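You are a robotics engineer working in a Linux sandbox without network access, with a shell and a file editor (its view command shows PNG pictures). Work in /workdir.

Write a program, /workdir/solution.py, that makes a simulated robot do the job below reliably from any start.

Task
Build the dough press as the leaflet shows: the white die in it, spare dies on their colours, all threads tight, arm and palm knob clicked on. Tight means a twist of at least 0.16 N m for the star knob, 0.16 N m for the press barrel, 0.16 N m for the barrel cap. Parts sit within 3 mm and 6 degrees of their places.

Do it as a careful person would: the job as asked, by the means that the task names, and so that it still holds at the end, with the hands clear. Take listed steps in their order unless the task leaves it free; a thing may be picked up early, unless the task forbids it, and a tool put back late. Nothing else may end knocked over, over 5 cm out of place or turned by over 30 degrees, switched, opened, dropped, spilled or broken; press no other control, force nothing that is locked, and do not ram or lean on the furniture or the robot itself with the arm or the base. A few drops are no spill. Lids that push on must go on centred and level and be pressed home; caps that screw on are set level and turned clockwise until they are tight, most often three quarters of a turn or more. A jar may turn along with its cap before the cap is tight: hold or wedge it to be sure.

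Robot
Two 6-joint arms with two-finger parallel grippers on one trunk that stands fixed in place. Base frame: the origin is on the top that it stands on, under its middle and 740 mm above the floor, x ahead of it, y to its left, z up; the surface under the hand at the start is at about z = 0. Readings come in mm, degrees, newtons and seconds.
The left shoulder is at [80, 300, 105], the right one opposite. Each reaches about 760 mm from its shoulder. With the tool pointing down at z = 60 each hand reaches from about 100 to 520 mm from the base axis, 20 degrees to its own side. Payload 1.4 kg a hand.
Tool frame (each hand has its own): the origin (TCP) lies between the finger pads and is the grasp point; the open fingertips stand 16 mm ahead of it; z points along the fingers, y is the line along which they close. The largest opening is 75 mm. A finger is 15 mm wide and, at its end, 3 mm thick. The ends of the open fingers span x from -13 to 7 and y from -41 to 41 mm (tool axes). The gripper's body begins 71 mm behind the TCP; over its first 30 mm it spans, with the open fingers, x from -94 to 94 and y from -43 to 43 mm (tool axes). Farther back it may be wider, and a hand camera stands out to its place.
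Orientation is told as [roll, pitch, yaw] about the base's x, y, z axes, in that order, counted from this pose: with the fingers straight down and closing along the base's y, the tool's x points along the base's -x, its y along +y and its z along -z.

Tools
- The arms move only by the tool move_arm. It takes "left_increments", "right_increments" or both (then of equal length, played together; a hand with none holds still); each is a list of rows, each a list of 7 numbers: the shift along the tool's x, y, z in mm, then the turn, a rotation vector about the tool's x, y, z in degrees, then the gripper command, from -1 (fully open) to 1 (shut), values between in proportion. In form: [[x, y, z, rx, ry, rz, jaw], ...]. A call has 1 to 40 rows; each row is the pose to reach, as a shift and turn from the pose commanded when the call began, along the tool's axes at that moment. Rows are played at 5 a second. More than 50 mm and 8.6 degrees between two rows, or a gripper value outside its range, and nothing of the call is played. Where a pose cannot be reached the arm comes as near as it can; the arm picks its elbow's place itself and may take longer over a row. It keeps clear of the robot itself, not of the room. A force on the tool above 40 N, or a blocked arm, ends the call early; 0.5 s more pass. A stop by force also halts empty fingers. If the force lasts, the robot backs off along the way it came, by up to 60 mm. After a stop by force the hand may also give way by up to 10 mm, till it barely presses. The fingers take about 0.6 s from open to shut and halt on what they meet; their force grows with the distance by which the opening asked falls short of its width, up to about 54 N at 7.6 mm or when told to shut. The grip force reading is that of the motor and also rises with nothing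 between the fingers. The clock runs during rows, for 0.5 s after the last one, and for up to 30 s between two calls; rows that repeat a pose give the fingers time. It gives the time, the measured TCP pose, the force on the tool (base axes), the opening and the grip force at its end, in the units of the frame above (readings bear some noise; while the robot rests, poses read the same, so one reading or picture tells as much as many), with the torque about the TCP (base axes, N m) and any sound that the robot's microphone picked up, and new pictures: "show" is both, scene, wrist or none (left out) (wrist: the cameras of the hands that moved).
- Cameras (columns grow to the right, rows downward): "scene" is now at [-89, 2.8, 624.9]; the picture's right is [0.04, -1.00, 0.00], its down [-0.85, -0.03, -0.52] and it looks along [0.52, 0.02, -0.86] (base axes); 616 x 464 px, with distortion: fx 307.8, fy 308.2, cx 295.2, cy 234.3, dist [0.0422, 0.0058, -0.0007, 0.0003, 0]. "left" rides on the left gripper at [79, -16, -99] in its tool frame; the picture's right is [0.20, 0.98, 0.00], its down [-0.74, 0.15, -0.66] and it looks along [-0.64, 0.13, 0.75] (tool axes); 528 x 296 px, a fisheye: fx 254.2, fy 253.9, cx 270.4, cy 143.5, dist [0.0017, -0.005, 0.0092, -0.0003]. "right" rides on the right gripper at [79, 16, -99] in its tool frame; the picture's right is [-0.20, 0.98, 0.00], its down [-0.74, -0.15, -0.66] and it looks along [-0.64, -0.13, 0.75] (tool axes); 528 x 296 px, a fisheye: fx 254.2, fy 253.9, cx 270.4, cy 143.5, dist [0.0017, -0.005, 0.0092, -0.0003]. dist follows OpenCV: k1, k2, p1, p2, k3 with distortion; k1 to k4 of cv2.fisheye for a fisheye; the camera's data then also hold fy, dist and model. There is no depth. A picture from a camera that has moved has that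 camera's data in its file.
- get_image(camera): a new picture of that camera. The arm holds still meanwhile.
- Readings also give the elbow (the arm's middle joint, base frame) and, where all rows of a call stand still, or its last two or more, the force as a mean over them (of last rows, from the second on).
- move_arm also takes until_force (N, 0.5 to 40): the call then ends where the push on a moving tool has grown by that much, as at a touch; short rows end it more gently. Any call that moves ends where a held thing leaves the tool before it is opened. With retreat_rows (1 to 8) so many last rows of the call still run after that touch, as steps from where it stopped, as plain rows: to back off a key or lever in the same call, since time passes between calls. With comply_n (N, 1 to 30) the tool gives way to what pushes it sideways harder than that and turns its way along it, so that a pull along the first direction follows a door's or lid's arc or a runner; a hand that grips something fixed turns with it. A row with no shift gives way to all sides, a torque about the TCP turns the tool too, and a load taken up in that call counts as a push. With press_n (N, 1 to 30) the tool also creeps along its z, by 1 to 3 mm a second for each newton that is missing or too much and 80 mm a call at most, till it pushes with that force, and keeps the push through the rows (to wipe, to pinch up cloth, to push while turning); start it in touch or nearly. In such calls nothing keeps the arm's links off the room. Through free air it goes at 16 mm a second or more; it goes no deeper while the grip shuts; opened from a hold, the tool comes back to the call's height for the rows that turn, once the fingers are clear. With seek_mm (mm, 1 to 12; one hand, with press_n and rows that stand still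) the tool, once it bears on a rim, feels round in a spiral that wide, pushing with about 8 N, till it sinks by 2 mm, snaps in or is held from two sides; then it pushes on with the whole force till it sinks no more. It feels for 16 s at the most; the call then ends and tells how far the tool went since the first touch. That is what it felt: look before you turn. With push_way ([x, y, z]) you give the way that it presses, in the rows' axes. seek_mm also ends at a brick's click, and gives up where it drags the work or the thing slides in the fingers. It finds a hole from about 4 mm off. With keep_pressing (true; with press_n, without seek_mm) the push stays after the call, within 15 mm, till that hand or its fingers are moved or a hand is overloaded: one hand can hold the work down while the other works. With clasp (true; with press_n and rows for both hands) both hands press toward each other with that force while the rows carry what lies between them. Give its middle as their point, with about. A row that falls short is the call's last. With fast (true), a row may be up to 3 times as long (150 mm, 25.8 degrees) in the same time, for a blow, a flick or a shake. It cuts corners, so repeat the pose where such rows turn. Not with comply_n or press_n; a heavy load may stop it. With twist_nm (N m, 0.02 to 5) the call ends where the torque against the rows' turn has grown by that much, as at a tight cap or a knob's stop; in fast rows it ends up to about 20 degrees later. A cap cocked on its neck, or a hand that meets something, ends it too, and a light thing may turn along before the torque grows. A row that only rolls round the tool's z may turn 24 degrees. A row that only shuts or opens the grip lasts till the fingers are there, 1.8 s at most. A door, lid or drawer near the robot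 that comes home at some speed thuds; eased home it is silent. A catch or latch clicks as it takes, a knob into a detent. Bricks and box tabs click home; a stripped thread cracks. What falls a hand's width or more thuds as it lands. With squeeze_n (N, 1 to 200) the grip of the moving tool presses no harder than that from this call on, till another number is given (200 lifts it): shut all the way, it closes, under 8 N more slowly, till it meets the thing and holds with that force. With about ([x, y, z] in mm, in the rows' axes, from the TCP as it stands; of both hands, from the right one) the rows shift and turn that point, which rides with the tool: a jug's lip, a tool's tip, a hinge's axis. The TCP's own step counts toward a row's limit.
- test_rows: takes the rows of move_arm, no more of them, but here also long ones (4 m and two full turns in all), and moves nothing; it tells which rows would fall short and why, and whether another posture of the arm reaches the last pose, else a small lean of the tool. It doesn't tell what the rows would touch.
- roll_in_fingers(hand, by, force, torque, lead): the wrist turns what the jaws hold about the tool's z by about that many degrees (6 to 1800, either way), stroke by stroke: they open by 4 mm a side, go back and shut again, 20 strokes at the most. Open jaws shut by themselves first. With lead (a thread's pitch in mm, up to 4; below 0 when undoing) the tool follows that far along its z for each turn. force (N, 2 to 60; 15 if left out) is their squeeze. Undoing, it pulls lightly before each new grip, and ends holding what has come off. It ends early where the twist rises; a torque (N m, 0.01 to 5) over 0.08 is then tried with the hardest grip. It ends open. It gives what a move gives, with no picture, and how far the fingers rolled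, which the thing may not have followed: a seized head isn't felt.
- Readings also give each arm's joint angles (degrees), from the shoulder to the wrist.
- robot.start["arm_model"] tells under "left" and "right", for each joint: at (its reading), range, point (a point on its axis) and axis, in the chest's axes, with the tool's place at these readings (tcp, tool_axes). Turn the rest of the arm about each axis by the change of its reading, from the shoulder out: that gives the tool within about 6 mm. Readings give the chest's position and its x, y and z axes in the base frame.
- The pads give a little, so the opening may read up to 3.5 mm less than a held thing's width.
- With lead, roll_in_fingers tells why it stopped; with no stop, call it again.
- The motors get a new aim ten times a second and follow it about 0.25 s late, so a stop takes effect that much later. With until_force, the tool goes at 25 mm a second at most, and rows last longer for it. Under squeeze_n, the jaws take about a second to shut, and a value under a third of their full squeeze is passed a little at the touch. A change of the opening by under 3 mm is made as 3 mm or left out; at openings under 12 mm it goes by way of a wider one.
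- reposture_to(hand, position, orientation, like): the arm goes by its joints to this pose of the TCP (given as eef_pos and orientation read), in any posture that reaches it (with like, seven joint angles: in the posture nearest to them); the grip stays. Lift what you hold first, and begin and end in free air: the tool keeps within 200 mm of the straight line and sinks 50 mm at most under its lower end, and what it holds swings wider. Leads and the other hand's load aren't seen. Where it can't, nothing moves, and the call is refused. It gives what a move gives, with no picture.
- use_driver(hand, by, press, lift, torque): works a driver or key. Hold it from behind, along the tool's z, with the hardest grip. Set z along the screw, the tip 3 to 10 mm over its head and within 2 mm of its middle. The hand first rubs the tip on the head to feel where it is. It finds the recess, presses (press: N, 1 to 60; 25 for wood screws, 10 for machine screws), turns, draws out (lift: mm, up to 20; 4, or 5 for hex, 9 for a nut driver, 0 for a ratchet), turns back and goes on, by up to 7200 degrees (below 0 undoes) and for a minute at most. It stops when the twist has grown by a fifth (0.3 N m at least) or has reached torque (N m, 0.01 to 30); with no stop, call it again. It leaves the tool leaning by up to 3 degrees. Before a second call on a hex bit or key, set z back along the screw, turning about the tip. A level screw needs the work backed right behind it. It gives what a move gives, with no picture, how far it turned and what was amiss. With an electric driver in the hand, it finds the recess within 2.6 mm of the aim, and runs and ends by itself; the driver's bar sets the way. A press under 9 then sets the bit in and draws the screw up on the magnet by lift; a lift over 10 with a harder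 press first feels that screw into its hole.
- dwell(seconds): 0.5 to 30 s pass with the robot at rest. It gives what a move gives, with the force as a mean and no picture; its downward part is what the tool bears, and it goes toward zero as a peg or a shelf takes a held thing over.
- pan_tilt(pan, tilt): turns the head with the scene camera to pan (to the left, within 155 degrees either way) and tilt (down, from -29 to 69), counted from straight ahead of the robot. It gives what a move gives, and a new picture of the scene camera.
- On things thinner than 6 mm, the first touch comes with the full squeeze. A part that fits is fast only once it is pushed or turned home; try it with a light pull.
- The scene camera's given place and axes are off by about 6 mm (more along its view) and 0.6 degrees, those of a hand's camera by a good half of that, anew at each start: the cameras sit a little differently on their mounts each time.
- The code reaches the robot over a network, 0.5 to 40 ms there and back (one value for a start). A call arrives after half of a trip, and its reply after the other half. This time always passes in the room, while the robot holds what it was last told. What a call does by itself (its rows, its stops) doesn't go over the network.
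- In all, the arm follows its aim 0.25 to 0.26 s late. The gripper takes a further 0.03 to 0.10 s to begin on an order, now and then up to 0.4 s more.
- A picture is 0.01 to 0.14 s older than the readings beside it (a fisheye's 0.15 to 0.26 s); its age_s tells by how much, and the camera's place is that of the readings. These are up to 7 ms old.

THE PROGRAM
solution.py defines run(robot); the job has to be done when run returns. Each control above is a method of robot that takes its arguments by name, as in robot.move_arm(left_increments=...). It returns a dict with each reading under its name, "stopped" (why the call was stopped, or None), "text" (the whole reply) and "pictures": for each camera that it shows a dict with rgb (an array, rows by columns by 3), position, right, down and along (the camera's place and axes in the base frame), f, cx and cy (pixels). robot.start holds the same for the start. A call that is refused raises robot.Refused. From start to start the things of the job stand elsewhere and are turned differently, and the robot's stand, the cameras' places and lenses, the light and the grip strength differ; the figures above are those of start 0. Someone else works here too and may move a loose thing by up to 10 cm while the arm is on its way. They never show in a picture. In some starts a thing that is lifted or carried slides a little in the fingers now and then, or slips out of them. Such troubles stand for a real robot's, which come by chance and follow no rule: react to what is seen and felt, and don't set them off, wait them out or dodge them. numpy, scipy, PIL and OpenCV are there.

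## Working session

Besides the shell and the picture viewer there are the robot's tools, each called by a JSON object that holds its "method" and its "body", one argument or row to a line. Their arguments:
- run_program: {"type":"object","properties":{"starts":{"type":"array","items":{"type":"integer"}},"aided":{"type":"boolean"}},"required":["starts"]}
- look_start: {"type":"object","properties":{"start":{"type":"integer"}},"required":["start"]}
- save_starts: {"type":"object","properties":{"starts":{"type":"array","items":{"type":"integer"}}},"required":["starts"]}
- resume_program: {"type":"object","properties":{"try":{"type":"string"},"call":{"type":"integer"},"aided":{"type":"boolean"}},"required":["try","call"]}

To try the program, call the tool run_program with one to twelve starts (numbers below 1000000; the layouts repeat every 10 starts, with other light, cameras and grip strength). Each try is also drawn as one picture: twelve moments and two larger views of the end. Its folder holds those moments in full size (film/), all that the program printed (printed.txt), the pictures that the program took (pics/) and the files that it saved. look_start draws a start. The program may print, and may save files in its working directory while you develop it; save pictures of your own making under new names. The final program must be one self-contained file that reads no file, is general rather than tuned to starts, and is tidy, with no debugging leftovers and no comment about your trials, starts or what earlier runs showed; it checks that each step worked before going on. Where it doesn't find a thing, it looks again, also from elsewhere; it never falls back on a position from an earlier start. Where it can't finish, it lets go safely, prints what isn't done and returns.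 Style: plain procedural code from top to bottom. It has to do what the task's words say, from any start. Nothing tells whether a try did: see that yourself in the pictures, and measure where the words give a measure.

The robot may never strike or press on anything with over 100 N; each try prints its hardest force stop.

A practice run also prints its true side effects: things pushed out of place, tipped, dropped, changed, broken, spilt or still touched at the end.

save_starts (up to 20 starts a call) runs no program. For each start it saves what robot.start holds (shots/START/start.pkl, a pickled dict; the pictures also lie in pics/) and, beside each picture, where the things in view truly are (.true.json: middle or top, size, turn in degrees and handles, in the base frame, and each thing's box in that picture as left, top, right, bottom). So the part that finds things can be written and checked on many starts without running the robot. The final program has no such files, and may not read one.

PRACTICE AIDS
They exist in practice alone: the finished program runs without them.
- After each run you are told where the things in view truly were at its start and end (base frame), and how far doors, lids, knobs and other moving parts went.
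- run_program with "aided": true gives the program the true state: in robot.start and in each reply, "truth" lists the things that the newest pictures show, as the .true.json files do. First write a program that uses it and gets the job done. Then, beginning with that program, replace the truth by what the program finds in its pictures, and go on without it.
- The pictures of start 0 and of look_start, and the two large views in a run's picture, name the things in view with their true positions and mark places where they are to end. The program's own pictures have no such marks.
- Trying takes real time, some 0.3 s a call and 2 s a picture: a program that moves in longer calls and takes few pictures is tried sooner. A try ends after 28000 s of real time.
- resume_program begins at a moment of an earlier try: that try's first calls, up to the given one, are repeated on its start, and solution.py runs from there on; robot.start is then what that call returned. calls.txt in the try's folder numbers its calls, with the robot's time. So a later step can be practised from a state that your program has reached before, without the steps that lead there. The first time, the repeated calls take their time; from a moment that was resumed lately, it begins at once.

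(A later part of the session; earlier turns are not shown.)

```bash
cd /workdir; wc -l src/*.py; ls dev runs | head -120
```

```text
  129 src/10_geometry.py
  160 src/20_shapes.py
  171 src/30_vision.py
  160 src/40_belief.py
   71 src/45_look.py
  251 src/47_find.py
  110 src/50_room.py
  135 src/55_motion.py
  159 src/60_plan.py
  114 src/65_seek.py
  262 src/70_handle.py
  120 src/80_run.py
 1842 total
dev:
an3.py
an3_005_start15.pkl
an3_005_start3.pkl
an4.py
base.py
build.py
c1.py
c2.py
c3.py
c4.py
c5.py
crop.py
data.py
ds.py
e1.py
e2.py
e3.py
e4.py
ed.py
f1.py
geo1.py
geo2.py
geo3.py
geo4.py
geo5.py
hooks.py
lib.py
mont.py
parts.py
s1.py
s2.py
s3.py
sim.py
src_019
stand_fit.pkl
t1.py
t10.py
t11.py
t12.py
t13.py
t14.py
t15.py
t16.py
t2.py
t3.py
t4.py
t5.py
t6.py
t7.py
t8.py
t9.py
vis.py
x1.py
x2.py
x3.py
x4.py
x5.py
zm.py
zn.py
zoom.py

runs:
002_start1
003_start3
004_start3
005_start15
005_start3
006_start20
007_start21
007_start22
007_start23
007_start24
007_start25
008_start26
008_start27
008_start28
008_start29
009_start10
010_start10
010_start11
010_start13
010_start17
011_start11
012_start11
013_start11
014_start11
015_start11
016_start11
017_start34
017_start36
019_start200
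019_start201
019_start202
019_start203
```

```bash
cd /workdir; cat src/10_geometry.py src/20_shapes.py
```

```text
"""Builds the dough press: the left hand assembles, the right hand passes parts over.

Lengths are in mm, angles in degrees, poses are 4 x 4 matrices in the base frame.
"""
import itertools

import cv2
import numpy as np
from numpy.linalg import inv, norm
from scipy.spatial import ConvexHull, cKDTree
from scipy.spatial.transform import Rotation

JOB = {}


# ---------------------------------------------------------------- poses

def shift(x=0.0, y=0.0, z=0.0):
    x, y, z = np.broadcast_arrays(x, y, z)
    T = np.tile(np.eye(4), x.shape + (1, 1))
    T[..., 0, 3], T[..., 1, 3], T[..., 2, 3] = x, y, z
    return T


def turn(axis, degrees):
    i = ('xyz'.index(axis) + 1) % 3
    j = (i + 1) % 3
    a = np.radians(degrees)
    T = np.tile(np.eye(4), np.shape(a) + (1, 1))
    T[..., i, i] = T[..., j, j] = np.cos(a)
    T[..., j, i], T[..., i, j] = np.sin(a), -np.sin(a)
    return T


def apply(T, points):
    return points @ np.swapaxes(T[..., :3, :3], -1, -2) + T[..., None, :3, 3]


def unit(v):
    return v / np.maximum(norm(v, axis=-1, keepdims=True), 1e-9)


def angle(y, x):
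    return np.degrees(np.arctan2(y, x))


def twist(v):
    """The pose given by a shift and a rotation vector."""
    v = np.asarray(v, float)
    T = shift(v[..., 0], v[..., 1], v[..., 2])
    T[..., :3, :3] = Rotation.from_rotvec(v[..., 3:], degrees=True).as_matrix()
    return T


def untwist(T):
    return np.concatenate([T[..., :3, 3], Rotation.from_matrix(T[..., :3, :3]).as_rotvec(degrees=True)], -1)


def adjoint(T):
    """Carries a small twist in the frame T over to the frame that T is given in."""
    A = np.zeros((6, 6))
    A[:3, :3] = A[3:, 3:] = T[:3, :3]
    A[:3, 3:] = np.radians(np.cross(T[:3, 3], T[:3, :3].T).T)
    return A


def spread(mm, degrees):
    return np.diag(np.r_[np.broadcast_to(mm, 3), np.broadcast_to(degrees, 3)] ** 2.0)


def lean(T):
    """The angle between a pose's z axis and the vertical."""
    return angle(np.hypot(T[..., 0, 2], T[..., 1, 2]), T[..., 2, 2])


DOWN = np.diag([-1.0, 1.0, -1.0, 1.0])


# ---------------------------------------------------------------- arm kinematics

SIDE = {'left': 1.0, 'right': -1.0}
SHOULDER, UPPER_ARM, FOREARM, FOREARM_RISE, WRIST, PALM, FINGER_OFFSET = 20.0, 264.0, 245.0, 60.0, 74.0, 166.1, 44.3
LOWEST = np.array([-95.0, -60.0, 26.0, -80.0, 15.0, -112.0])
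HIGHEST = np.array([125.0, 105.0, 165.0, 83.0, 165.0, 112.0])


def link_frames(hand, q):
    """The frames of the six joints and of the tool."""
    s, q = SIDE[hand], np.asarray(q, float)
    steps = (shift(60, 300 * s, 105) @ turn('z', -s * q[..., 0]), shift(SHOULDER) @ turn('y', q[..., 1]),
             shift(z=UPPER_ARM) @ turn('y', q[..., 2]), shift(-FOREARM_RISE, 0, FOREARM) @ turn('y', q[..., 3]),
             shift(z=WRIST) @ turn('x', s * (90 - q[..., 4])), turn('z', -s * q[..., 5]), shift(FINGER_OFFSET, 0, PALM))
    return list(itertools.accumulate(steps, np.matmul))


def forward(hand, q):
    return link_frames(hand, q)[-1]


def inverse(hand, T):
    """Joint angles for tool poses; the elbow comes out straight where a pose is too far."""
    s = SIDE[hand]
    T = shift(-60, -300 * s, -105) @ T @ shift(-FINGER_OFFSET, 0, -PALM)
    swing = angle(T[..., 1, 3], T[..., 0, 3])
    T = shift(-SHOULDER) @ turn('z', -swing) @ T
    pitch = angle(T[..., 0, 2], T[..., 2, 2]) % 360
    aside = -np.degrees(np.arcsin(np.clip(T[..., 1, 2], -1, 1)))
    rest = turn('x', -aside) @ turn('y', -pitch) @ T
    x = T[..., 0, 3] - WRIST * np.sin(np.radians(pitch))
    z = T[..., 2, 3] - WRIST * np.cos(np.radians(pitch))
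    length = np.hypot(FOREARM, FOREARM_RISE)
    bend = np.arccos(np.clip((x * x + z * z - UPPER_ARM ** 2 - length ** 2) / (2 * UPPER_ARM * length), -1, 1))
    upper = angle(x, z) - angle(length * np.sin(bend), UPPER_ARM + length * np.cos(bend))
    elbow = np.degrees(bend) + angle(FOREARM_RISE, FOREARM)
    return np.stack([-s * swing, upper, elbow, pitch - upper - elbow, 90 - s * aside,
                     -s * angle(rest[..., 1, 0], rest[..., 0, 0])], -1)


def joint_twists(hand, q):
    """The tool's twist in the base frame per degree of each joint, and each joint's lever to the hand's weight."""
    frames = link_frames(hand, q)
    s = SIDE[hand]
    axes = np.array([F[:3, k] * sign for F, k, sign in zip(frames, (2, 1, 1, 1, 0, 2), (-s, 1, 1, 1, -s, -s))])
    points = np.array([F[:3, 3] for F in frames[:6]])
    weight = apply(frames[-1], np.array([[-20.0, 0, -85]]))
    levers = (axes * np.cross(weight - points, [0, 0, -0.001])).sum(1)
    return np.c_[np.radians(np.cross(points, axes)), axes].T, levers


# ---------------------------------------------------------------- shapes
# A shape has edges (point, direction, radius of rounding, weight) to match with pictures, and convex solids
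# (sign, planes, cylinder) that hide things and are in the way.

def ring(r, z, x=0.0, y=0.0, weight=1.0):
    a = np.linspace(0, 2 * np.pi, int(max(12, 2.2 * r)), endpoint=False)
    c, s, o = np.cos(a), np.sin(a), np.zeros_like(a)
    return np.c_[x + r * c, y + r * s, z + o, -s, c, o, o, o + weight]


def line(p, q, weight=1.0, radius=0.0, gap=3.0):
    p, q = np.array(p, float), np.array(q, float)
    n = int(max(2, norm(q - p) / gap))
    along = (np.arange(n)[:, None] + 0.5) / n
    return np.c_[p + along * (q - p), np.tile(unit(q - p), (n, 1)), np.full(n, radius), np.full(n, weight)]


def flanks(r, z0, z1, x=0.0, y=0.0, weight=1.0):
    return np.vstack([line((x, y, z0), (x, y, z1), weight, k) for k in (r, -r)])


def corners(a, b, x=0.0, y=0.0):
    return [(x + a, y + b), (x - a, y + b), (x - a, y - b), (x + a, y - b)]


def outline(points, z, weight=1.0, gap=3.0):
    return np.vstack([line((*points[k - 1], z), (*points[k], z), weight, gap=gap) for k in range(len(points))])


def uprights(points, z0, z1, weight=1.0):
    return np.vstack([line((*p, z0), (*p, z1), weight) for p in points])


def drum(r, z0, z1, x=0.0, y=0.0, sign=1):
    return sign, np.array([[0, 0, 1, -z1], [0, 0, -1, z0]], float), (x, y, r)


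def hull(points, sign=1):
    return sign, np.unique(ConvexHull(points).equations.round(6), axis=0), None


def prism(points, z0, z1, sign=1):
    return hull([(*p, z) for p in points for z in (z0, z1)], sign)


def shape(edges, solids):
    edges = np.vstack(edges)
    middle = (edges[:, :3].min(0) + edges[:, :3].max(0)) / 2
    size = (norm(edges[:, :3] - middle, axis=1) + abs(edges[:, 6])).max()
    return {'edges': edges, 'solids': solids, 'middle': middle, 'size': size, 'hides itself': True}


def distance(solids, points):
    """How far points lie outside the solids; below 0 inside."""
    out = np.full(points.shape[:-1], np.inf)
    for sign, planes, cylinder in solids:
        d = (points @ planes[:, :3].T + planes[:, 3]).max(-1)
        if cylinder:
            d = np.maximum(d, np.hypot(points[..., 0] - cylinder[0], points[..., 1] - cylinder[1]) - cylinder[2])
        out = np.minimum(out, d) if sign > 0 else np.maximum(out, -d)
    return out


def blocked(solids, points, eye, grown):
    """Which points the solids, grown by so much, hide from the eye."""
    way = unit(eye - points)
    probes = []
    for sign, planes, cylinder in solids:
        if sign < 0:
            continue
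        slope = way @ planes[:, :3].T + 1e-9
        t = -(points @ planes[:, :3].T + planes[:, 3] - grown) / slope
        near, far = np.where(slope < 0, t, 0.6).max(1), np.where(slope > 0, t, np.inf).min(1)
        if cylinder:
            p, d = points[:, :2] - cylinder[:2], way[:, :2]
            a, b = (d * d).sum(1) + 1e-9, (p * d).sum(1)
            root = np.sqrt(np.maximum(b * b - a * ((p * p).sum(1) - (cylinder[2] + grown) ** 2), 0))
            near, far = np.maximum(near, (-b - root) / a), np.minimum(far, (root - b) / a)
        probes += [np.maximum(near, 0.6) + 0.1, far - 0.1]
    t = np.clip(np.stack(probes, 1), 0.6, norm(eye - points, axis=1, keepdims=True))
    return (distance(solids, points[:, None] + t[..., None] * way[:, None]) < grown).any(1)


POCKETS = {'red die': -99.0, 'yellow die': -33.0, 'green die': 33.0, 'blue die': 99.0}
POCKET_ROW, POST, PRESS_AXIS, PIN_BLOCK = -42.0, (-60.0, 36.0), (30.0, 36.0), (112.0, 45.0)
PLATE_TOP, POCKET_FLOOR, POST_TOP, TENON_TOP, STUD_TOP, BLOCK_TOP = 16.0, 12.0, 93.5, 105.3, 120.0, 38.0


def stand_shape():
    edges = [outline(corners(134, 74), PLATE_TOP, 0.7, 5), ring(27.1, PLATE_TOP, *PRESS_AXIS),
             ring(2.3, BLOCK_TOP, *PIN_BLOCK), flanks(3.75, TENON_TOP, STUD_TOP - 2, *POST)]
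    solids = [prism(corners(134, 74), 0, PLATE_TOP), drum(27.1, POCKET_FLOOR, 30, *PRESS_AXIS, -1)]
    for x in POCKETS.values():
        edges += [ring(16.8, 12.1, x, POCKET_ROW, 2), ring(23.85, PLATE_TOP, x, POCKET_ROW)]
        solids.append(drum(23.85, POCKET_FLOOR, 30, x, POCKET_ROW, -1))
    for place, half, z0, z1 in ((POST, 11.5, PLATE_TOP, POST_TOP), (POST, 6.85, POST_TOP, TENON_TOP),
                                (PIN_BLOCK, 8.85, PLATE_TOP, BLOCK_TOP)):
        square = corners(half, half, *place)
        edges += [uprights(square, z0, z1), outline(square, z1), outline(square, z0, 0.5)]
        solids.append(prism(square, 0, z1))
    return shape(edges, solids + [drum(3.75, 0, STUD_TOP, *POST)])


def arm_shape():
    block, bar = corners(15.8, 15.8), corners(21.5, 10.8, 37.3)
    edges = [ring(26.8, 19.7, 90), ring(23.4, 19.7, 90), ring(26.8, 11.5, 90), ring(33, 11.5, 90), ring(33, 0, 90, 0, 0.5),
             ring(18.7, 14.8, 90), ring(23.4, 14.8, 90, 0, 0.5), ring(18.7, 0, 90, 0, 0.5), outline(block, 11.5, 1.5),
             outline(block, 0, 0.7), uprights(block, 0, 11.5, 0.5), outline(corners(7.35, 7.35), 11.5, 2, 2.5)]
    edges += [line((15.8, y, z), (59, y, z), weight) for y in (10.8, -10.8) for z, weight in ((11.3, 1.5), (0.5, 0.7))]
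    solids = [drum(33, 0, 11.5, 90), drum(26.8, 0, 19.7, 90), prism(block, 0, 11.5), prism(bar, 0.5, 11.3),
              drum(23.4, 14.8, 30, 90, 0, -1), drum(18.7, -1, 30, 90, 0, -1), prism(corners(7.35, 7.35), -1, 30, -1)]
    return shape(edges, solids)


def hand_shape(opening):
    edges, solids = [], [prism(corners(52, 94, -42), -130, -66)]
    for s in (1, -1):
        tip = [(x, y, 15.1) for x in (6.7, -5.9) for y in (0, 2.7)]
        knee = [(7.4, 7.1, -12.6), (9.3, 0, -12.6), (-26.1, 0, -12.6), (-26.1, 5, -12.6)]
        root = [(9, 30, -50), (14.5, 30, -70), (14.5, 0, -70), (-70, 0, -70), (-70, 20, -70)]
        slider = [(x, y, z) for x in (16, -60) for y in (-30, 30) for z in (-60, -70)]
        ends = [(-5.9, 0, 15), (-34.4, 0, -24), (6.7, 2.7, 15.1), (7.4, 7.1, -12.6), (7.4, 18.6, -40), (6.7, 0, 15.1)]
        tip, knee, root, slider, ends = ((np.array(p) + (0, opening / 2, 0)) * (1, s, 1) for p in (tip, knee, root, slider, ends))
        solids += [hull(np.r_[tip, knee]), hull(np.r_[knee, root]), hull(slider)]
        edges += [line(ends[a], ends[b], gap=2.5) for a, b in ((0, 1), (2, 3), (3, 4), (5, 0), (5, 2))]
    return {**shape(edges, solids), 'size': 400.0, 'hides itself': False}


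def leaflet_shape():
    sheet = [(-96, -210, 0), (-96, 210, 0), (38, 210, 265), (38, -210, 265)]
    return shape([line(sheet[k - 1], sheet[k], gap=8) for k in range(4)], [hull(sheet + [(97, -210, 0), (97, 210, 0)])])


STAR = np.array([(16.85 + 1.15 * np.cos(6 * a)) * np.array([np.cos(a), np.sin(a)]) for a in np.radians(np.arange(0, 360, 15))])
DIE = shape([ring(22.6, 11.1), ring(22.5, 0.5, weight=0.7), flanks(23, 2, 10)], [drum(22.5, 0.5, 11.1)])
BOARD = shape([outline(corners(125, 125), 8, gap=6)], [prism(corners(125, 125), 0, 8)])
SHAPES = {
    'stand': stand_shape(), 'leaflet': leaflet_shape(), 'left board': BOARD, 'right board': BOARD,
    'holder': shape([ring(22, 30), ring(22, 0)], [drum(22, 0, 30)]),
    'red die': DIE, 'yellow die': DIE, 'green die': DIE, 'blue die': DIE, 'white die': DIE,
    'cleaning pin': shape([ring(6.5, 61), ring(6.5, 21.5), flanks(6.5, 21.5, 61), flanks(1.5, 0, 21, weight=0.4)],
                          [drum(6.5, 21.5, 61), drum(1.5, 0, 22)]),
    'drip cup': shape([ring(26, 33.7), ring(23.9, 33.7), ring(26, 1, weight=0.5), ring(23.9, 3, weight=0.4), flanks(26, 1, 33)],
                      [drum(26, 0, 33.7), drum(23.9, 3, 40, sign=-1)]),
    'press arm': arm_shape(),
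    'star knob': shape([outline(STAR, 19), outline(STAR, 5, 0.7), ring(3.9, 19), ring(10.5, 0), flanks(10.5, 0, 5)]
                       + [flanks(5, 5, 19, *(lobe * 13 / 18)) for lobe in STAR[::4]], [prism(STAR[::4], 5, 19), drum(10.5, 0, 6)]),
    'barrel': shape([ring(30, 0), ring(27.9, 0, weight=0.5), ring(30, 12), flanks(30, 0, 12), flanks(26.5, 12, 85),
                     ring(26.5, 85), ring(24.3, 85, weight=0.7)],
                    [drum(30, 0, 12), drum(26.5, 1, 85), drum(24.3, -1, 90, sign=-1), drum(27.9, -1, 8, sign=-1)]),
    'plunger': shape([ring(23, 10), ring(23, 0, weight=0.5), flanks(23, 0, 10), flanks(4.9, 10, 115), ring(4.9, 115), ring(4.9, 10)],
                     [drum(23, 0, 10), drum(4.9, 0, 115)]),
    'barrel cap': shape([ring(30.2, 16), ring(5.45, 16), ring(30.2, 0, weight=0.6), flanks(30.2, 0, 16)],
                        [drum(30, 0, 16), drum(5.45, -1, 20, sign=-1)]),
    'palm knob': shape([ring(20.1, 17.5), ring(20.1, 29), flanks(20.1, 17.5, 29), ring(14.5, 34, weight=0.4), ring(11.7, 0),
                        flanks(11.7, 0, 17.5)], [drum(20, 17.5, 29), drum(17, 18, 31.5), drum(14.5, 18, 34), drum(11.7, 0, 18)]),
}
FLAT = ('left board', 'right board', 'holder')
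```

```bash
cd /workdir; cat src/30_vision.py src/40_belief.py src/45_look.py
```

```text
# ---------------------------------------------------------------- matching shapes with pictures
# Here a pose T is that of a shape in the camera's frame, and its uncertainty that of a twist in the shape's own frame.

def project(picture, points):
    k = picture['dist']
    if picture['model'] == 'fisheye':
        r = np.maximum(np.hypot(points[..., 0], points[..., 1]), 1e-9)
        a = np.arctan2(r, points[..., 2])
        scale = a * (1 + a ** 2 * (k[0] + a ** 2 * (k[1] + a ** 2 * (k[2] + a ** 2 * k[3])))) / r
        x, y = points[..., 0] * scale, points[..., 1] * scale
    else:
        depth = np.maximum(points[..., 2], 1e-3)
        x, y = points[..., 0] / depth, points[..., 1] / depth
        r = np.minimum(x * x + y * y, 9.0)
        scale = 1 + r * (k[0] + r * (k[1] + r * k[4]))
        x, y = x * scale + 2 * k[2] * x * y + k[3] * (r + 2 * x * x), y * scale + 2 * k[3] * x * y + k[2] * (r + 2 * y * y)
    return np.stack([picture['f'] * x + picture['cx'], picture['fy'] * y + picture['cy']], -1)


def in_frame(picture, pixels):
    height, width = picture['rgb'].shape[:2]
    inside = ((pixels > 4) & (pixels < (width - 5, height - 5))).all(-1)
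    if picture['model'] == 'fisheye':
        inside &= norm(pixels - (picture['cx'], picture['cy']), axis=-1) < 1.03 * picture['f']
    return inside


def edge_points(form, T):
    """The shape's edge points, those on roundings moved to the outline as the camera sees it."""
    points, ways, radius = form['edges'][:, :3], form['edges'][:, 3:6], form['edges'][:, 6:7]
    sight = inv(T)[:3, 3] - points
    sight -= ways * (sight * ways).sum(1, keepdims=True)
    c = np.clip(radius / (norm(sight, axis=1, keepdims=True) + 1e-9), -1, 1)
    return points + radius * (unit(sight) * c + np.cross(ways, unit(sight)) * np.sqrt(1 - c * c))


def unhidden(points, others):
    """Which points (in the camera's frame) none of the other shapes hides."""
    free = np.ones(len(points), bool)
    for form, T, grown in others:
        middle = apply(T, form['middle'][None])[0]
        near = np.flatnonzero(free & (norm(np.cross(unit(points), middle), axis=1) < form['size'] + grown))
        if len(near):
            free[near] = ~blocked(form['solids'], apply(inv(T), points[near]), inv(T)[:3, 3], grown)
    return free


def shaded(eye, points, centres, radii):
    """Which points the balls hide from the eye."""
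    way, off = (points - eye)[..., None, :], centres - eye[..., None, :]
    along = np.clip((off * way).sum(-1) / (way * way).sum(-1), 0, 1)
    return (norm(along[..., None] * way - off, axis=-1) < radii).any(-1)


def visible(picture, form, T, others):
    points = apply(T, edge_points(form, T))
    index = np.flatnonzero(in_frame(picture, project(picture, points)) & (points[:, 2] > 10))
    index = index[~shaded(np.zeros(3), points[index], *picture['arms'])]
    return index[unhidden(points[index], [(form, T, -0.15)] * form['hides itself'] + others)]


def edge_normals(picture, form, T, index):
    points = edge_points(form, T)[index]
    pixels = project(picture, apply(T, points))
    way = unit(project(picture, apply(T, points + 0.2 * form['edges'][index, 3:6])) - pixels)
    return points, pixels, np.c_[-way[:, 1], way[:, 0]]


def prepare(picture):
    """Adds to a picture its brightness and colour channels and the strength of its edges in eight directions."""
    smooth = cv2.GaussianBlur(picture['rgb'].astype(np.float32), (0, 0), 0.6)
    channels = smooth @ np.array([[0.33, 0.34, 0.33], [1, -1, 0], [0.5, 0.5, -1]], np.float32).T
    level = cv2.GaussianBlur(channels[..., 0], (0, 0), 2.5) + 25
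    gx, gy = (cv2.Sobel(channels, -1, k, 1 - k, scale=1 / 8) / level[..., None] for k in (1, 0))
    even, odd = (gx * gx - gy * gy).sum(-1), 2 * (gx * gy).sum(-1)
    power = np.hypot(even, odd) + 1e-9
    ridges = [power / (power + FAINT ** 2) * (0.5 + 0.5 * (even * np.cos(a) + odd * np.sin(a)) / power) ** 4
              for a in np.arange(8, dtype=np.float32) * np.pi / 4]
    return {**picture, 'smooth': smooth, 'channels': channels, 'level': level, 'ridges': {0: np.array(ridges)}}


def ridge_maps(picture, width):
    if width not in picture['ridges']:
        disc = cv2.getStructuringElement(cv2.MORPH_ELLIPSE, (int(width) | 1,) * 2)
        maps = np.array([cv2.GaussianBlur(cv2.dilate(m, disc), (0, 0), 0.7 * width) for m in picture['ridges'][0]])
        picture['ridges'][width] = maps - 0.6 * maps.mean(0)
    return picture['ridges'][width]


def search(picture, form, T, cov, others, count):
    """The poses around T whose edges fall best on the picture's, by random search from coarse to fine."""
    index = visible(picture, form, T, others)
    if len(index) < 12:
        return []
    index = index[::max(1, len(index) // 90)]
    points, pixels, normals = edge_normals(picture, form, T, index)
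    facing = np.round(angle(normals[:, 1], normals[:, 0]) / 22.5).astype(int) % 8
    weights = form['edges'][index, 7] / form['edges'][index, 7].sum()
    root = np.linalg.cholesky(cov + 1e-8 * np.eye(6))
    random = np.random.default_rng(0)

    def seen_at(draws):
        return project(picture, apply(T @ twist(draws @ root.T), points))

    def merit(draws, width):
        at = np.clip(np.round(seen_at(draws)), 0, np.array(picture['level'].shape[::-1]) - 1).astype(int)
        return ridge_maps(picture, width)[facing, at[..., 1], at[..., 0]] @ weights - 0.002 * (draws ** 2).sum(1)

    draws = random.normal(size=(count, 6))
    wander = np.sqrt(((seen_at(draws[:40]) - pixels) ** 2).sum(-1).mean()) + 1e-6
    widths = [w for w in (6, 4, 2.5, 1.5, 1) if w <= max(1.5, wander / 2.5)]
    draws = draws[np.argsort(-merit(draws, widths[0]))[:12]]
    for width in widths:
        for _ in range(3):
            steps = random.normal(size=(len(draws), 20, 6)) * random.uniform(0.3, 1.3, (len(draws), 20, 1))
            steps[:, 0] = 0
            tries = draws[:, None] + steps * min(0.7, 1.3 * width / wander)
            merits = merit(tries.reshape(-1, 6), width).reshape(len(draws), -1)
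            draws = tries[np.arange(len(draws)), merits.argmax(1)]
        draws = draws[np.argsort(-merits.max(1))[:max(3, len(draws) * 2 // 3)]]
    return list(T @ twist(draws[:2] @ root.T))


FAINT = 0.04
ACROSS = np.arange(-6, 6.01, 0.5)


def nearest_edges(picture, pixels, normals, reach):
    """For each pixel, how far along its normal the picture has an edge, and how clear that is."""
    profiles = 0
    for k in (-1, 0, 1):
        at = (pixels + k * normals[:, ::-1] * (1, -1))[:, None] + normals[:, None] * ACROSS[:, None]
        profiles += cv2.remap(picture['channels'], at.astype(np.float32), None, cv2.INTER_CUBIC, borderMode=cv2.BORDER_REPLICATE)
    level = cv2.remap(picture['level'], pixels[:, None].astype(np.float32), None, cv2.INTER_LINEAR, borderMode=cv2.BORDER_REPLICATE)
    slope = norm(profiles[:, 2:] - profiles[:, :-2], axis=-1) / (3 * level)
    before, here, after = slope[:, :-2], slope[:, 1:-1], slope[:, 2:]
    peak = (here >= before) & (here > after)
    offset = ACROSS[2:-2] + 0.25 * peak * (before - after) / np.minimum(before - 2 * here + after, -1e-6)
    clear = peak * here ** 2 / (here ** 2 + FAINT ** 2)
    best = np.arange(len(pixels)), (clear * np.sqrt(here) * np.exp(-0.5 * (offset / reach) ** 2)).argmax(1)
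    return offset[best], clear[best]


def refine(picture, form, T, expected, cov, others):
    """Draws the shape's edges on to the picture's; gives the pose, how well it matches and what it tells."""
    prior = inv(cov + 1e-8 * np.eye(6))
    for k, reach in enumerate((2.5, 2.0, 1.5, 1.2, 1.0, 0.8, 0.8)):
        if k in (0, 3):
            index = visible(picture, form, T, others)
            if len(index) < 12:
                return None
        points, pixels, normals = edge_normals(picture, form, T, index)
        offset, clear = nearest_edges(picture, pixels, normals, reach)
        slopes = np.stack([((project(picture, apply(T, points + 0.01 * e)) - pixels) * normals).sum(1) * 100 for e in np.eye(3)], 1)
        slopes = np.c_[slopes, np.radians(np.cross(points, slopes))]
        weights = form['edges'][index, 7]
        trusted = slopes.T * (weights * clear / (1 + (offset / (0.7 * reach)) ** 2) ** 2 / 0.5)
        information, pull = trusted @ slopes, trusted @ offset
        away = untwist(inv(expected) @ T)
        step = np.linalg.solve(information + prior, pull - prior @ away)
        T = T @ twist(step)
    hits = clear * np.exp(-0.5 * (offset / 0.8) ** 2)
    return {'pose': T, 'information': information, 'pull': pull - information @ step, 'match': hits @ weights / weights.sum(),
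            'amount': weights.sum(), 'strain': away @ prior @ away, 'pixels': pixels, 'hits': hits}


def fit(picture, form, T, cov, others, count=800):
    fits = [refine(picture, form, start, T, cov, others) for start in search(picture, form, T, cov, others, count) + [T]]
    return max(filter(None, fits), key=lambda f: f['match'] * f['amount'] ** 0.3 * (1 - 0.004 * f['strain']), default=None)


# ---------------------------------------------------------------- what is known
# One Kalman filter holds the arms' errors and the poses of cameras and things. Each pose is given in the frame of
# what the thing is on (None: the table), and has six rows of the covariance.

BENDS = np.array([0, 0, 0, 0, 0, 0, 0, 0.8, 0.8, 3, 4, 0, -0.22, -0.04, -0.03, -0.04, -0.14, -0.12])
BEND_DOUBT = np.array([2, 1.5, 1.5, 2, 2, 2.5, 0, 1, 1, 2, 2, 0, 0.05, 0.03, 0.03, 0.04, 0.04, 0.04])
WOBBLE = spread(0.5, 0.18)
MOUNT = spread((2.5, 2.5, 4.5), 0.35)
NUDGED = spread((3, 3, 0.2), (0.2, 0.2, 3))
SLID = spread(4, 5)


def new_rows(cov):
    """Adds rows to the filter and returns their slice."""
    n = len(JOB['cov'])
    JOB['cov'] = np.pad(JOB['cov'], (0, len(cov)))
    JOB['cov'][n:, n:] = cov
    return slice(n, n + len(cov))


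def believe(name, pose, cov, on=None):
    """Sets where a thing is, and forgets what was known of it."""
    rows = JOB['things'][name]['rows'] if name in JOB['things'] else new_rows(cov)
    JOB['cov'][rows] = JOB['cov'][:, rows] = 0
    JOB['cov'][rows, rows] = cov
    JOB['things'][name] = {'pose': pose, 'on': on, 'rows': rows}


def doubt(name, cov):
    rows = JOB['things'][name]['rows']
    JOB['cov'][rows, rows] += cov


def read_pose(hand):
    reading = JOB['reading']
    roll, pitch, yaw = reading[hand + '_orientation']
    return shift(*reading[hand + '_eef_pos']) @ turn('z', yaw) @ turn('y', pitch) @ turn('x', roll) @ DOWN


def given_pose(picture):
    T = shift(*picture['position'])
    left, _, right = np.linalg.svd(np.array([picture['right'], picture['down'], picture['along']]).T)
    T[:3, :3] = left @ right
    return T


def bend_terms(hand, q, strain):
    """What a joint's true angle differs from its motor's by: an offset, sag under the hand's weight, and play."""
    return np.c_[np.eye(6), np.diag(joint_twists(hand, q)[1]), np.diag(np.tanh(np.broadcast_to(strain, 6) / 0.4))]


def posture(hand):
    """The true joint angles."""
    arm = JOB[hand]
    return arm['motors'] + bend_terms(hand, arm['motors'], arm['command'] - arm['motors']) @ arm['bends'] - 0.08 * arm['push']


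def locate(name):
    """A thing's pose, and the twist by which each row of the filter moves it."""
    if name is None:
        return np.eye(4), np.zeros((6, len(JOB['cov'])))
    thing = JOB['things'][name]
    T, slopes = locate(thing['on'])
    if name in SIDE:
        arm, q = JOB[name], posture(name)
        slopes[:, arm['rows']] = adjoint(T) @ joint_twists(name, q)[0] @ bend_terms(name, q, arm['command'] - arm['motors'])
        T = T @ forward(name, q)
    T = T @ thing['pose']
    slopes[:, thing['rows']] += adjoint(T)
    return T, slopes


def where(name):
    if name is None:
        return np.eye(4)
    thing = JOB['things'][name]
    return where(thing['on']) @ (forward(name, posture(name)) @ thing['pose'] if name in SIDE else thing['pose'])


def relative(name, to):
    """A thing's pose in another's frame, the slopes of that pose, and its uncertainty."""
    (T, slopes), (base, base_slopes) = locate(name), locate(to)
    slopes = adjoint(inv(T)) @ (slopes - base_slopes)
    return inv(base) @ T, slopes, slopes @ JOB['cov'] @ slopes.T


def learn(name, to, measured, information, pull=np.zeros(6)):
    """Takes in a measurement of a thing's pose in another's frame."""
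    change = np.zeros(len(JOB['cov']))
    for _ in range(2):
        T, slopes, cov = relative(name, to)
        gain = JOB['cov'] @ slopes.T @ inv(np.eye(6) + information @ cov)
        step = gain @ (information @ (untwist(inv(T) @ measured) + slopes @ change) + pull) - change
        change += step
        for thing in JOB['things'].values():
            thing['pose'] = thing['pose'] @ twist(step[thing['rows']])
        for hand in SIDE:
            JOB[hand]['bends'] = JOB[hand]['bends'] + step[JOB[hand]['rows']]
    cov = JOB['cov'] - gain @ information @ slopes @ JOB['cov']
    JOB['cov'] = (cov + cov.T) / 2


def learn_fit(name, camera, found, coarseness=1.0):
    """Takes in a fit, allowing for what the shapes and pictures are off by."""
    T, middle = found['pose'], form_of(name)['middle']
    far = norm(apply(T, middle[None])) / 150
    carry = adjoint(shift(*middle))
    floor = carry @ spread(0.15 * far * coarseness, 0.15 * coarseness) @ carry.T
    sight = np.r_[unit(middle - inv(T)[:3, 3]), 0, 0, 0]
    soften = inv(np.eye(6) + found['information'] @ (floor + np.outer(sight, sight) * (0.6 * far * coarseness) ** 2))
    learn(name, camera, T, soften @ found['information'], soften @ found['pull'])


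def fade_wobble(hand):
    """The part of the tool's error that no term explains holds only near the posture in which it was seen."""
    arm, tool = JOB[hand], JOB['things'][hand]
    keep = 0.97 * np.exp(-norm(arm['motors'] - arm['seen at']) / 30)
    arm['seen at'] = arm['motors']
    tool['pose'] = twist(keep * untwist(tool['pose']))
    JOB['cov'][tool['rows']] *= keep
    JOB['cov'][:, tool['rows']] *= keep
    doubt(hand, (1 - keep ** 2) * WOBBLE)


def forget_bends(hand, share):
    rows = JOB[hand]['rows']
    JOB['cov'][rows, rows] += np.diag(share * BEND_DOUBT) ** 2


def form_of(name):
    return hand_shape(JOB['reading'][name + '_opening']) if name in SIDE else SHAPES[name]


def known_things():
    return [name for name in SHAPES if not lost(name)]


def covers(eye, but):
    """The shapes that may hide a thing from a camera at this pose."""
    return [(form_of(name), inv(eye) @ where(name), 1.5 if name in SIDE else -0.3)
            for name in known_things() + list(SIDE) if name not in (*but, *FLAT)] + [(TRUNK, inv(eye), 0)]


def start_belief():
    JOB.update({'cov': np.zeros((0, 0)), 'things': {}, 'wood': {}, 'last': {}, 'not at': {}, 'tries': 0, 'done': [],
                'walls': np.array([620.0, 600.0]), 'napkin': np.array([[-5000.0, 0.0]])})
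    for name in SHAPES:
        believe(name, NOWHERE, spread(0, 0))
    for hand in SIDE:
        motors = inverse(hand, read_pose(hand))
        JOB[hand] = {'motors': motors, 'command': motors, 'seen at': motors, 'bends': BENDS, 'sag': np.zeros(6),
                     'rows': new_rows(np.diag(BEND_DOUBT ** 2)), 'opening': 75.0, 'adrift': True, 'push': np.zeros(6)}
        foot = adjoint(shift(60, 300 * SIDE[hand]))
        believe(hand + ' foot', np.eye(4), foot @ spread((1, 1, 2), (0.6, 0.6, 0)) @ foot.T)
        believe(hand, np.eye(4), WOBBLE, hand + ' foot')
        believe(hand + ' camera', inv(read_pose(hand)) @ given_pose(JOB['reading']['pictures'][hand]), MOUNT, hand)
    believe('head', np.eye(4), spread(0, 0))
    believe('scene camera', np.eye(4), spread((5, 5, 9), 0.6), 'head')


# ---------------------------------------------------------------- looking

def arm_shade(hand, count):
    """The first so many balls that cover an arm, in the base frame."""
    centres, radii = arm_balls(hand, posture(hand), 0)
    return apply(where(hand + ' foot'), centres[:count]), radii[:count]


def take_in(camera, picture):
    if camera in SIDE:
        fade_wobble(camera)
    else:
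        JOB['things']['head']['pose'] = given_pose(picture)
    centres, radii = map(np.concatenate, zip(*(arm_shade(hand, LINKS if hand == camera else BULK) for hand in SIDE)))
    return {**prepare(picture), 'camera': camera + ' camera', 'arms': (apply(inv(where(camera + ' camera')), centres), radii)}


def look(camera):
    return take_in(camera, act('get_image', camera=camera)['pictures'][camera])


def match(name, picture, leeway):
    """Fits a thing's shape to a picture near where it is believed to be."""
    T, _, cov = relative(name, picture['camera'])
    return fit(picture, form_of(name), T, 2 * cov + leeway + spread(0.7, 0.5), covers(where(picture['camera']), [name]))


def spot(name, picture, leeways=(0,), least=0.5):
    """Corrects the belief by a picture, allowing in turn for these movements of the thing.

    Tells whether the thing is seen there; None if it is out of sight.
    """
    for leeway in leeways:
        found = match(name, picture, leeway)
        if not found or found['amount'] < 15:
            return None
        if found['match'] > least and found['strain'] < 20:
            doubt(name, leeway)
            learn_fit(name, picture['camera'], found)
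            return True
    return False


def watch(hand, point, subjects, beside=None, near=190, others=None):
    """Brings a hand's camera to where it sees a point between its fingers; best from the side of a camera beside it.

    It leaves room for these postures of the other arm. Tells whether it found such a place.
    """
    turns, slants, rolls, ranges = (a.ravel() for a in np.meshgrid(
        np.arange(0, 360, 12), (25, 40, 55, 70, 84), (-80, -40, 0, 40, 80), near * np.array([1, 1.25, 1.6])))
    mount = JOB['things'][hand + ' camera']['pose']
    poses = (shift(*point) @ turn('z', turns) @ turn('y', -slants) @ DOWN @ turn('z', rolls) @ shift(z=-ranges)
             @ turn('x', 7 * SIDE[hand]) @ turn('y', 28) @ shift(*-mount[:3, 3]))
    q = joints_for(hand, poses)
    able = slack(hand, q) > 3
    q, eyes, ranges = q[able], poses[able] @ mount, ranges[able]
    sights, gaps = unit(point - eyes[:, :3, 3]), room(hand, q, 75, others=others)
    costs = ranges / 50 + (q[:, 5] / 90) ** 2 + (np.maximum(38 - gaps, 0) / 8) ** 2
    marks = point + ring(24, 0)[::6, :3]
    costs += 12 * shaded(eyes[:, None, :3, 3], marks, *arm_shade(other_hand(hand), None)).mean(1)
    if beside:
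        costs += 5 * (sights @ unit(point - where(beside)[:3, 3])) ** 2 + 2 * sights[:, 2] ** 2
    best = [i for i in np.argsort(costs) if gaps[i] > 20][:25]
    if not best:
        return False
    hidden = [1 - unhidden(apply(inv(eye), marks), covers(eye, [*subjects, *SIDE])).mean() for eye in eyes[best]]
    JOB[hand]['opening'] = 75.0
    travel(hand, q[best[np.argmin(costs[best] + 12 * np.array(hidden))]], 3)
    return True
```

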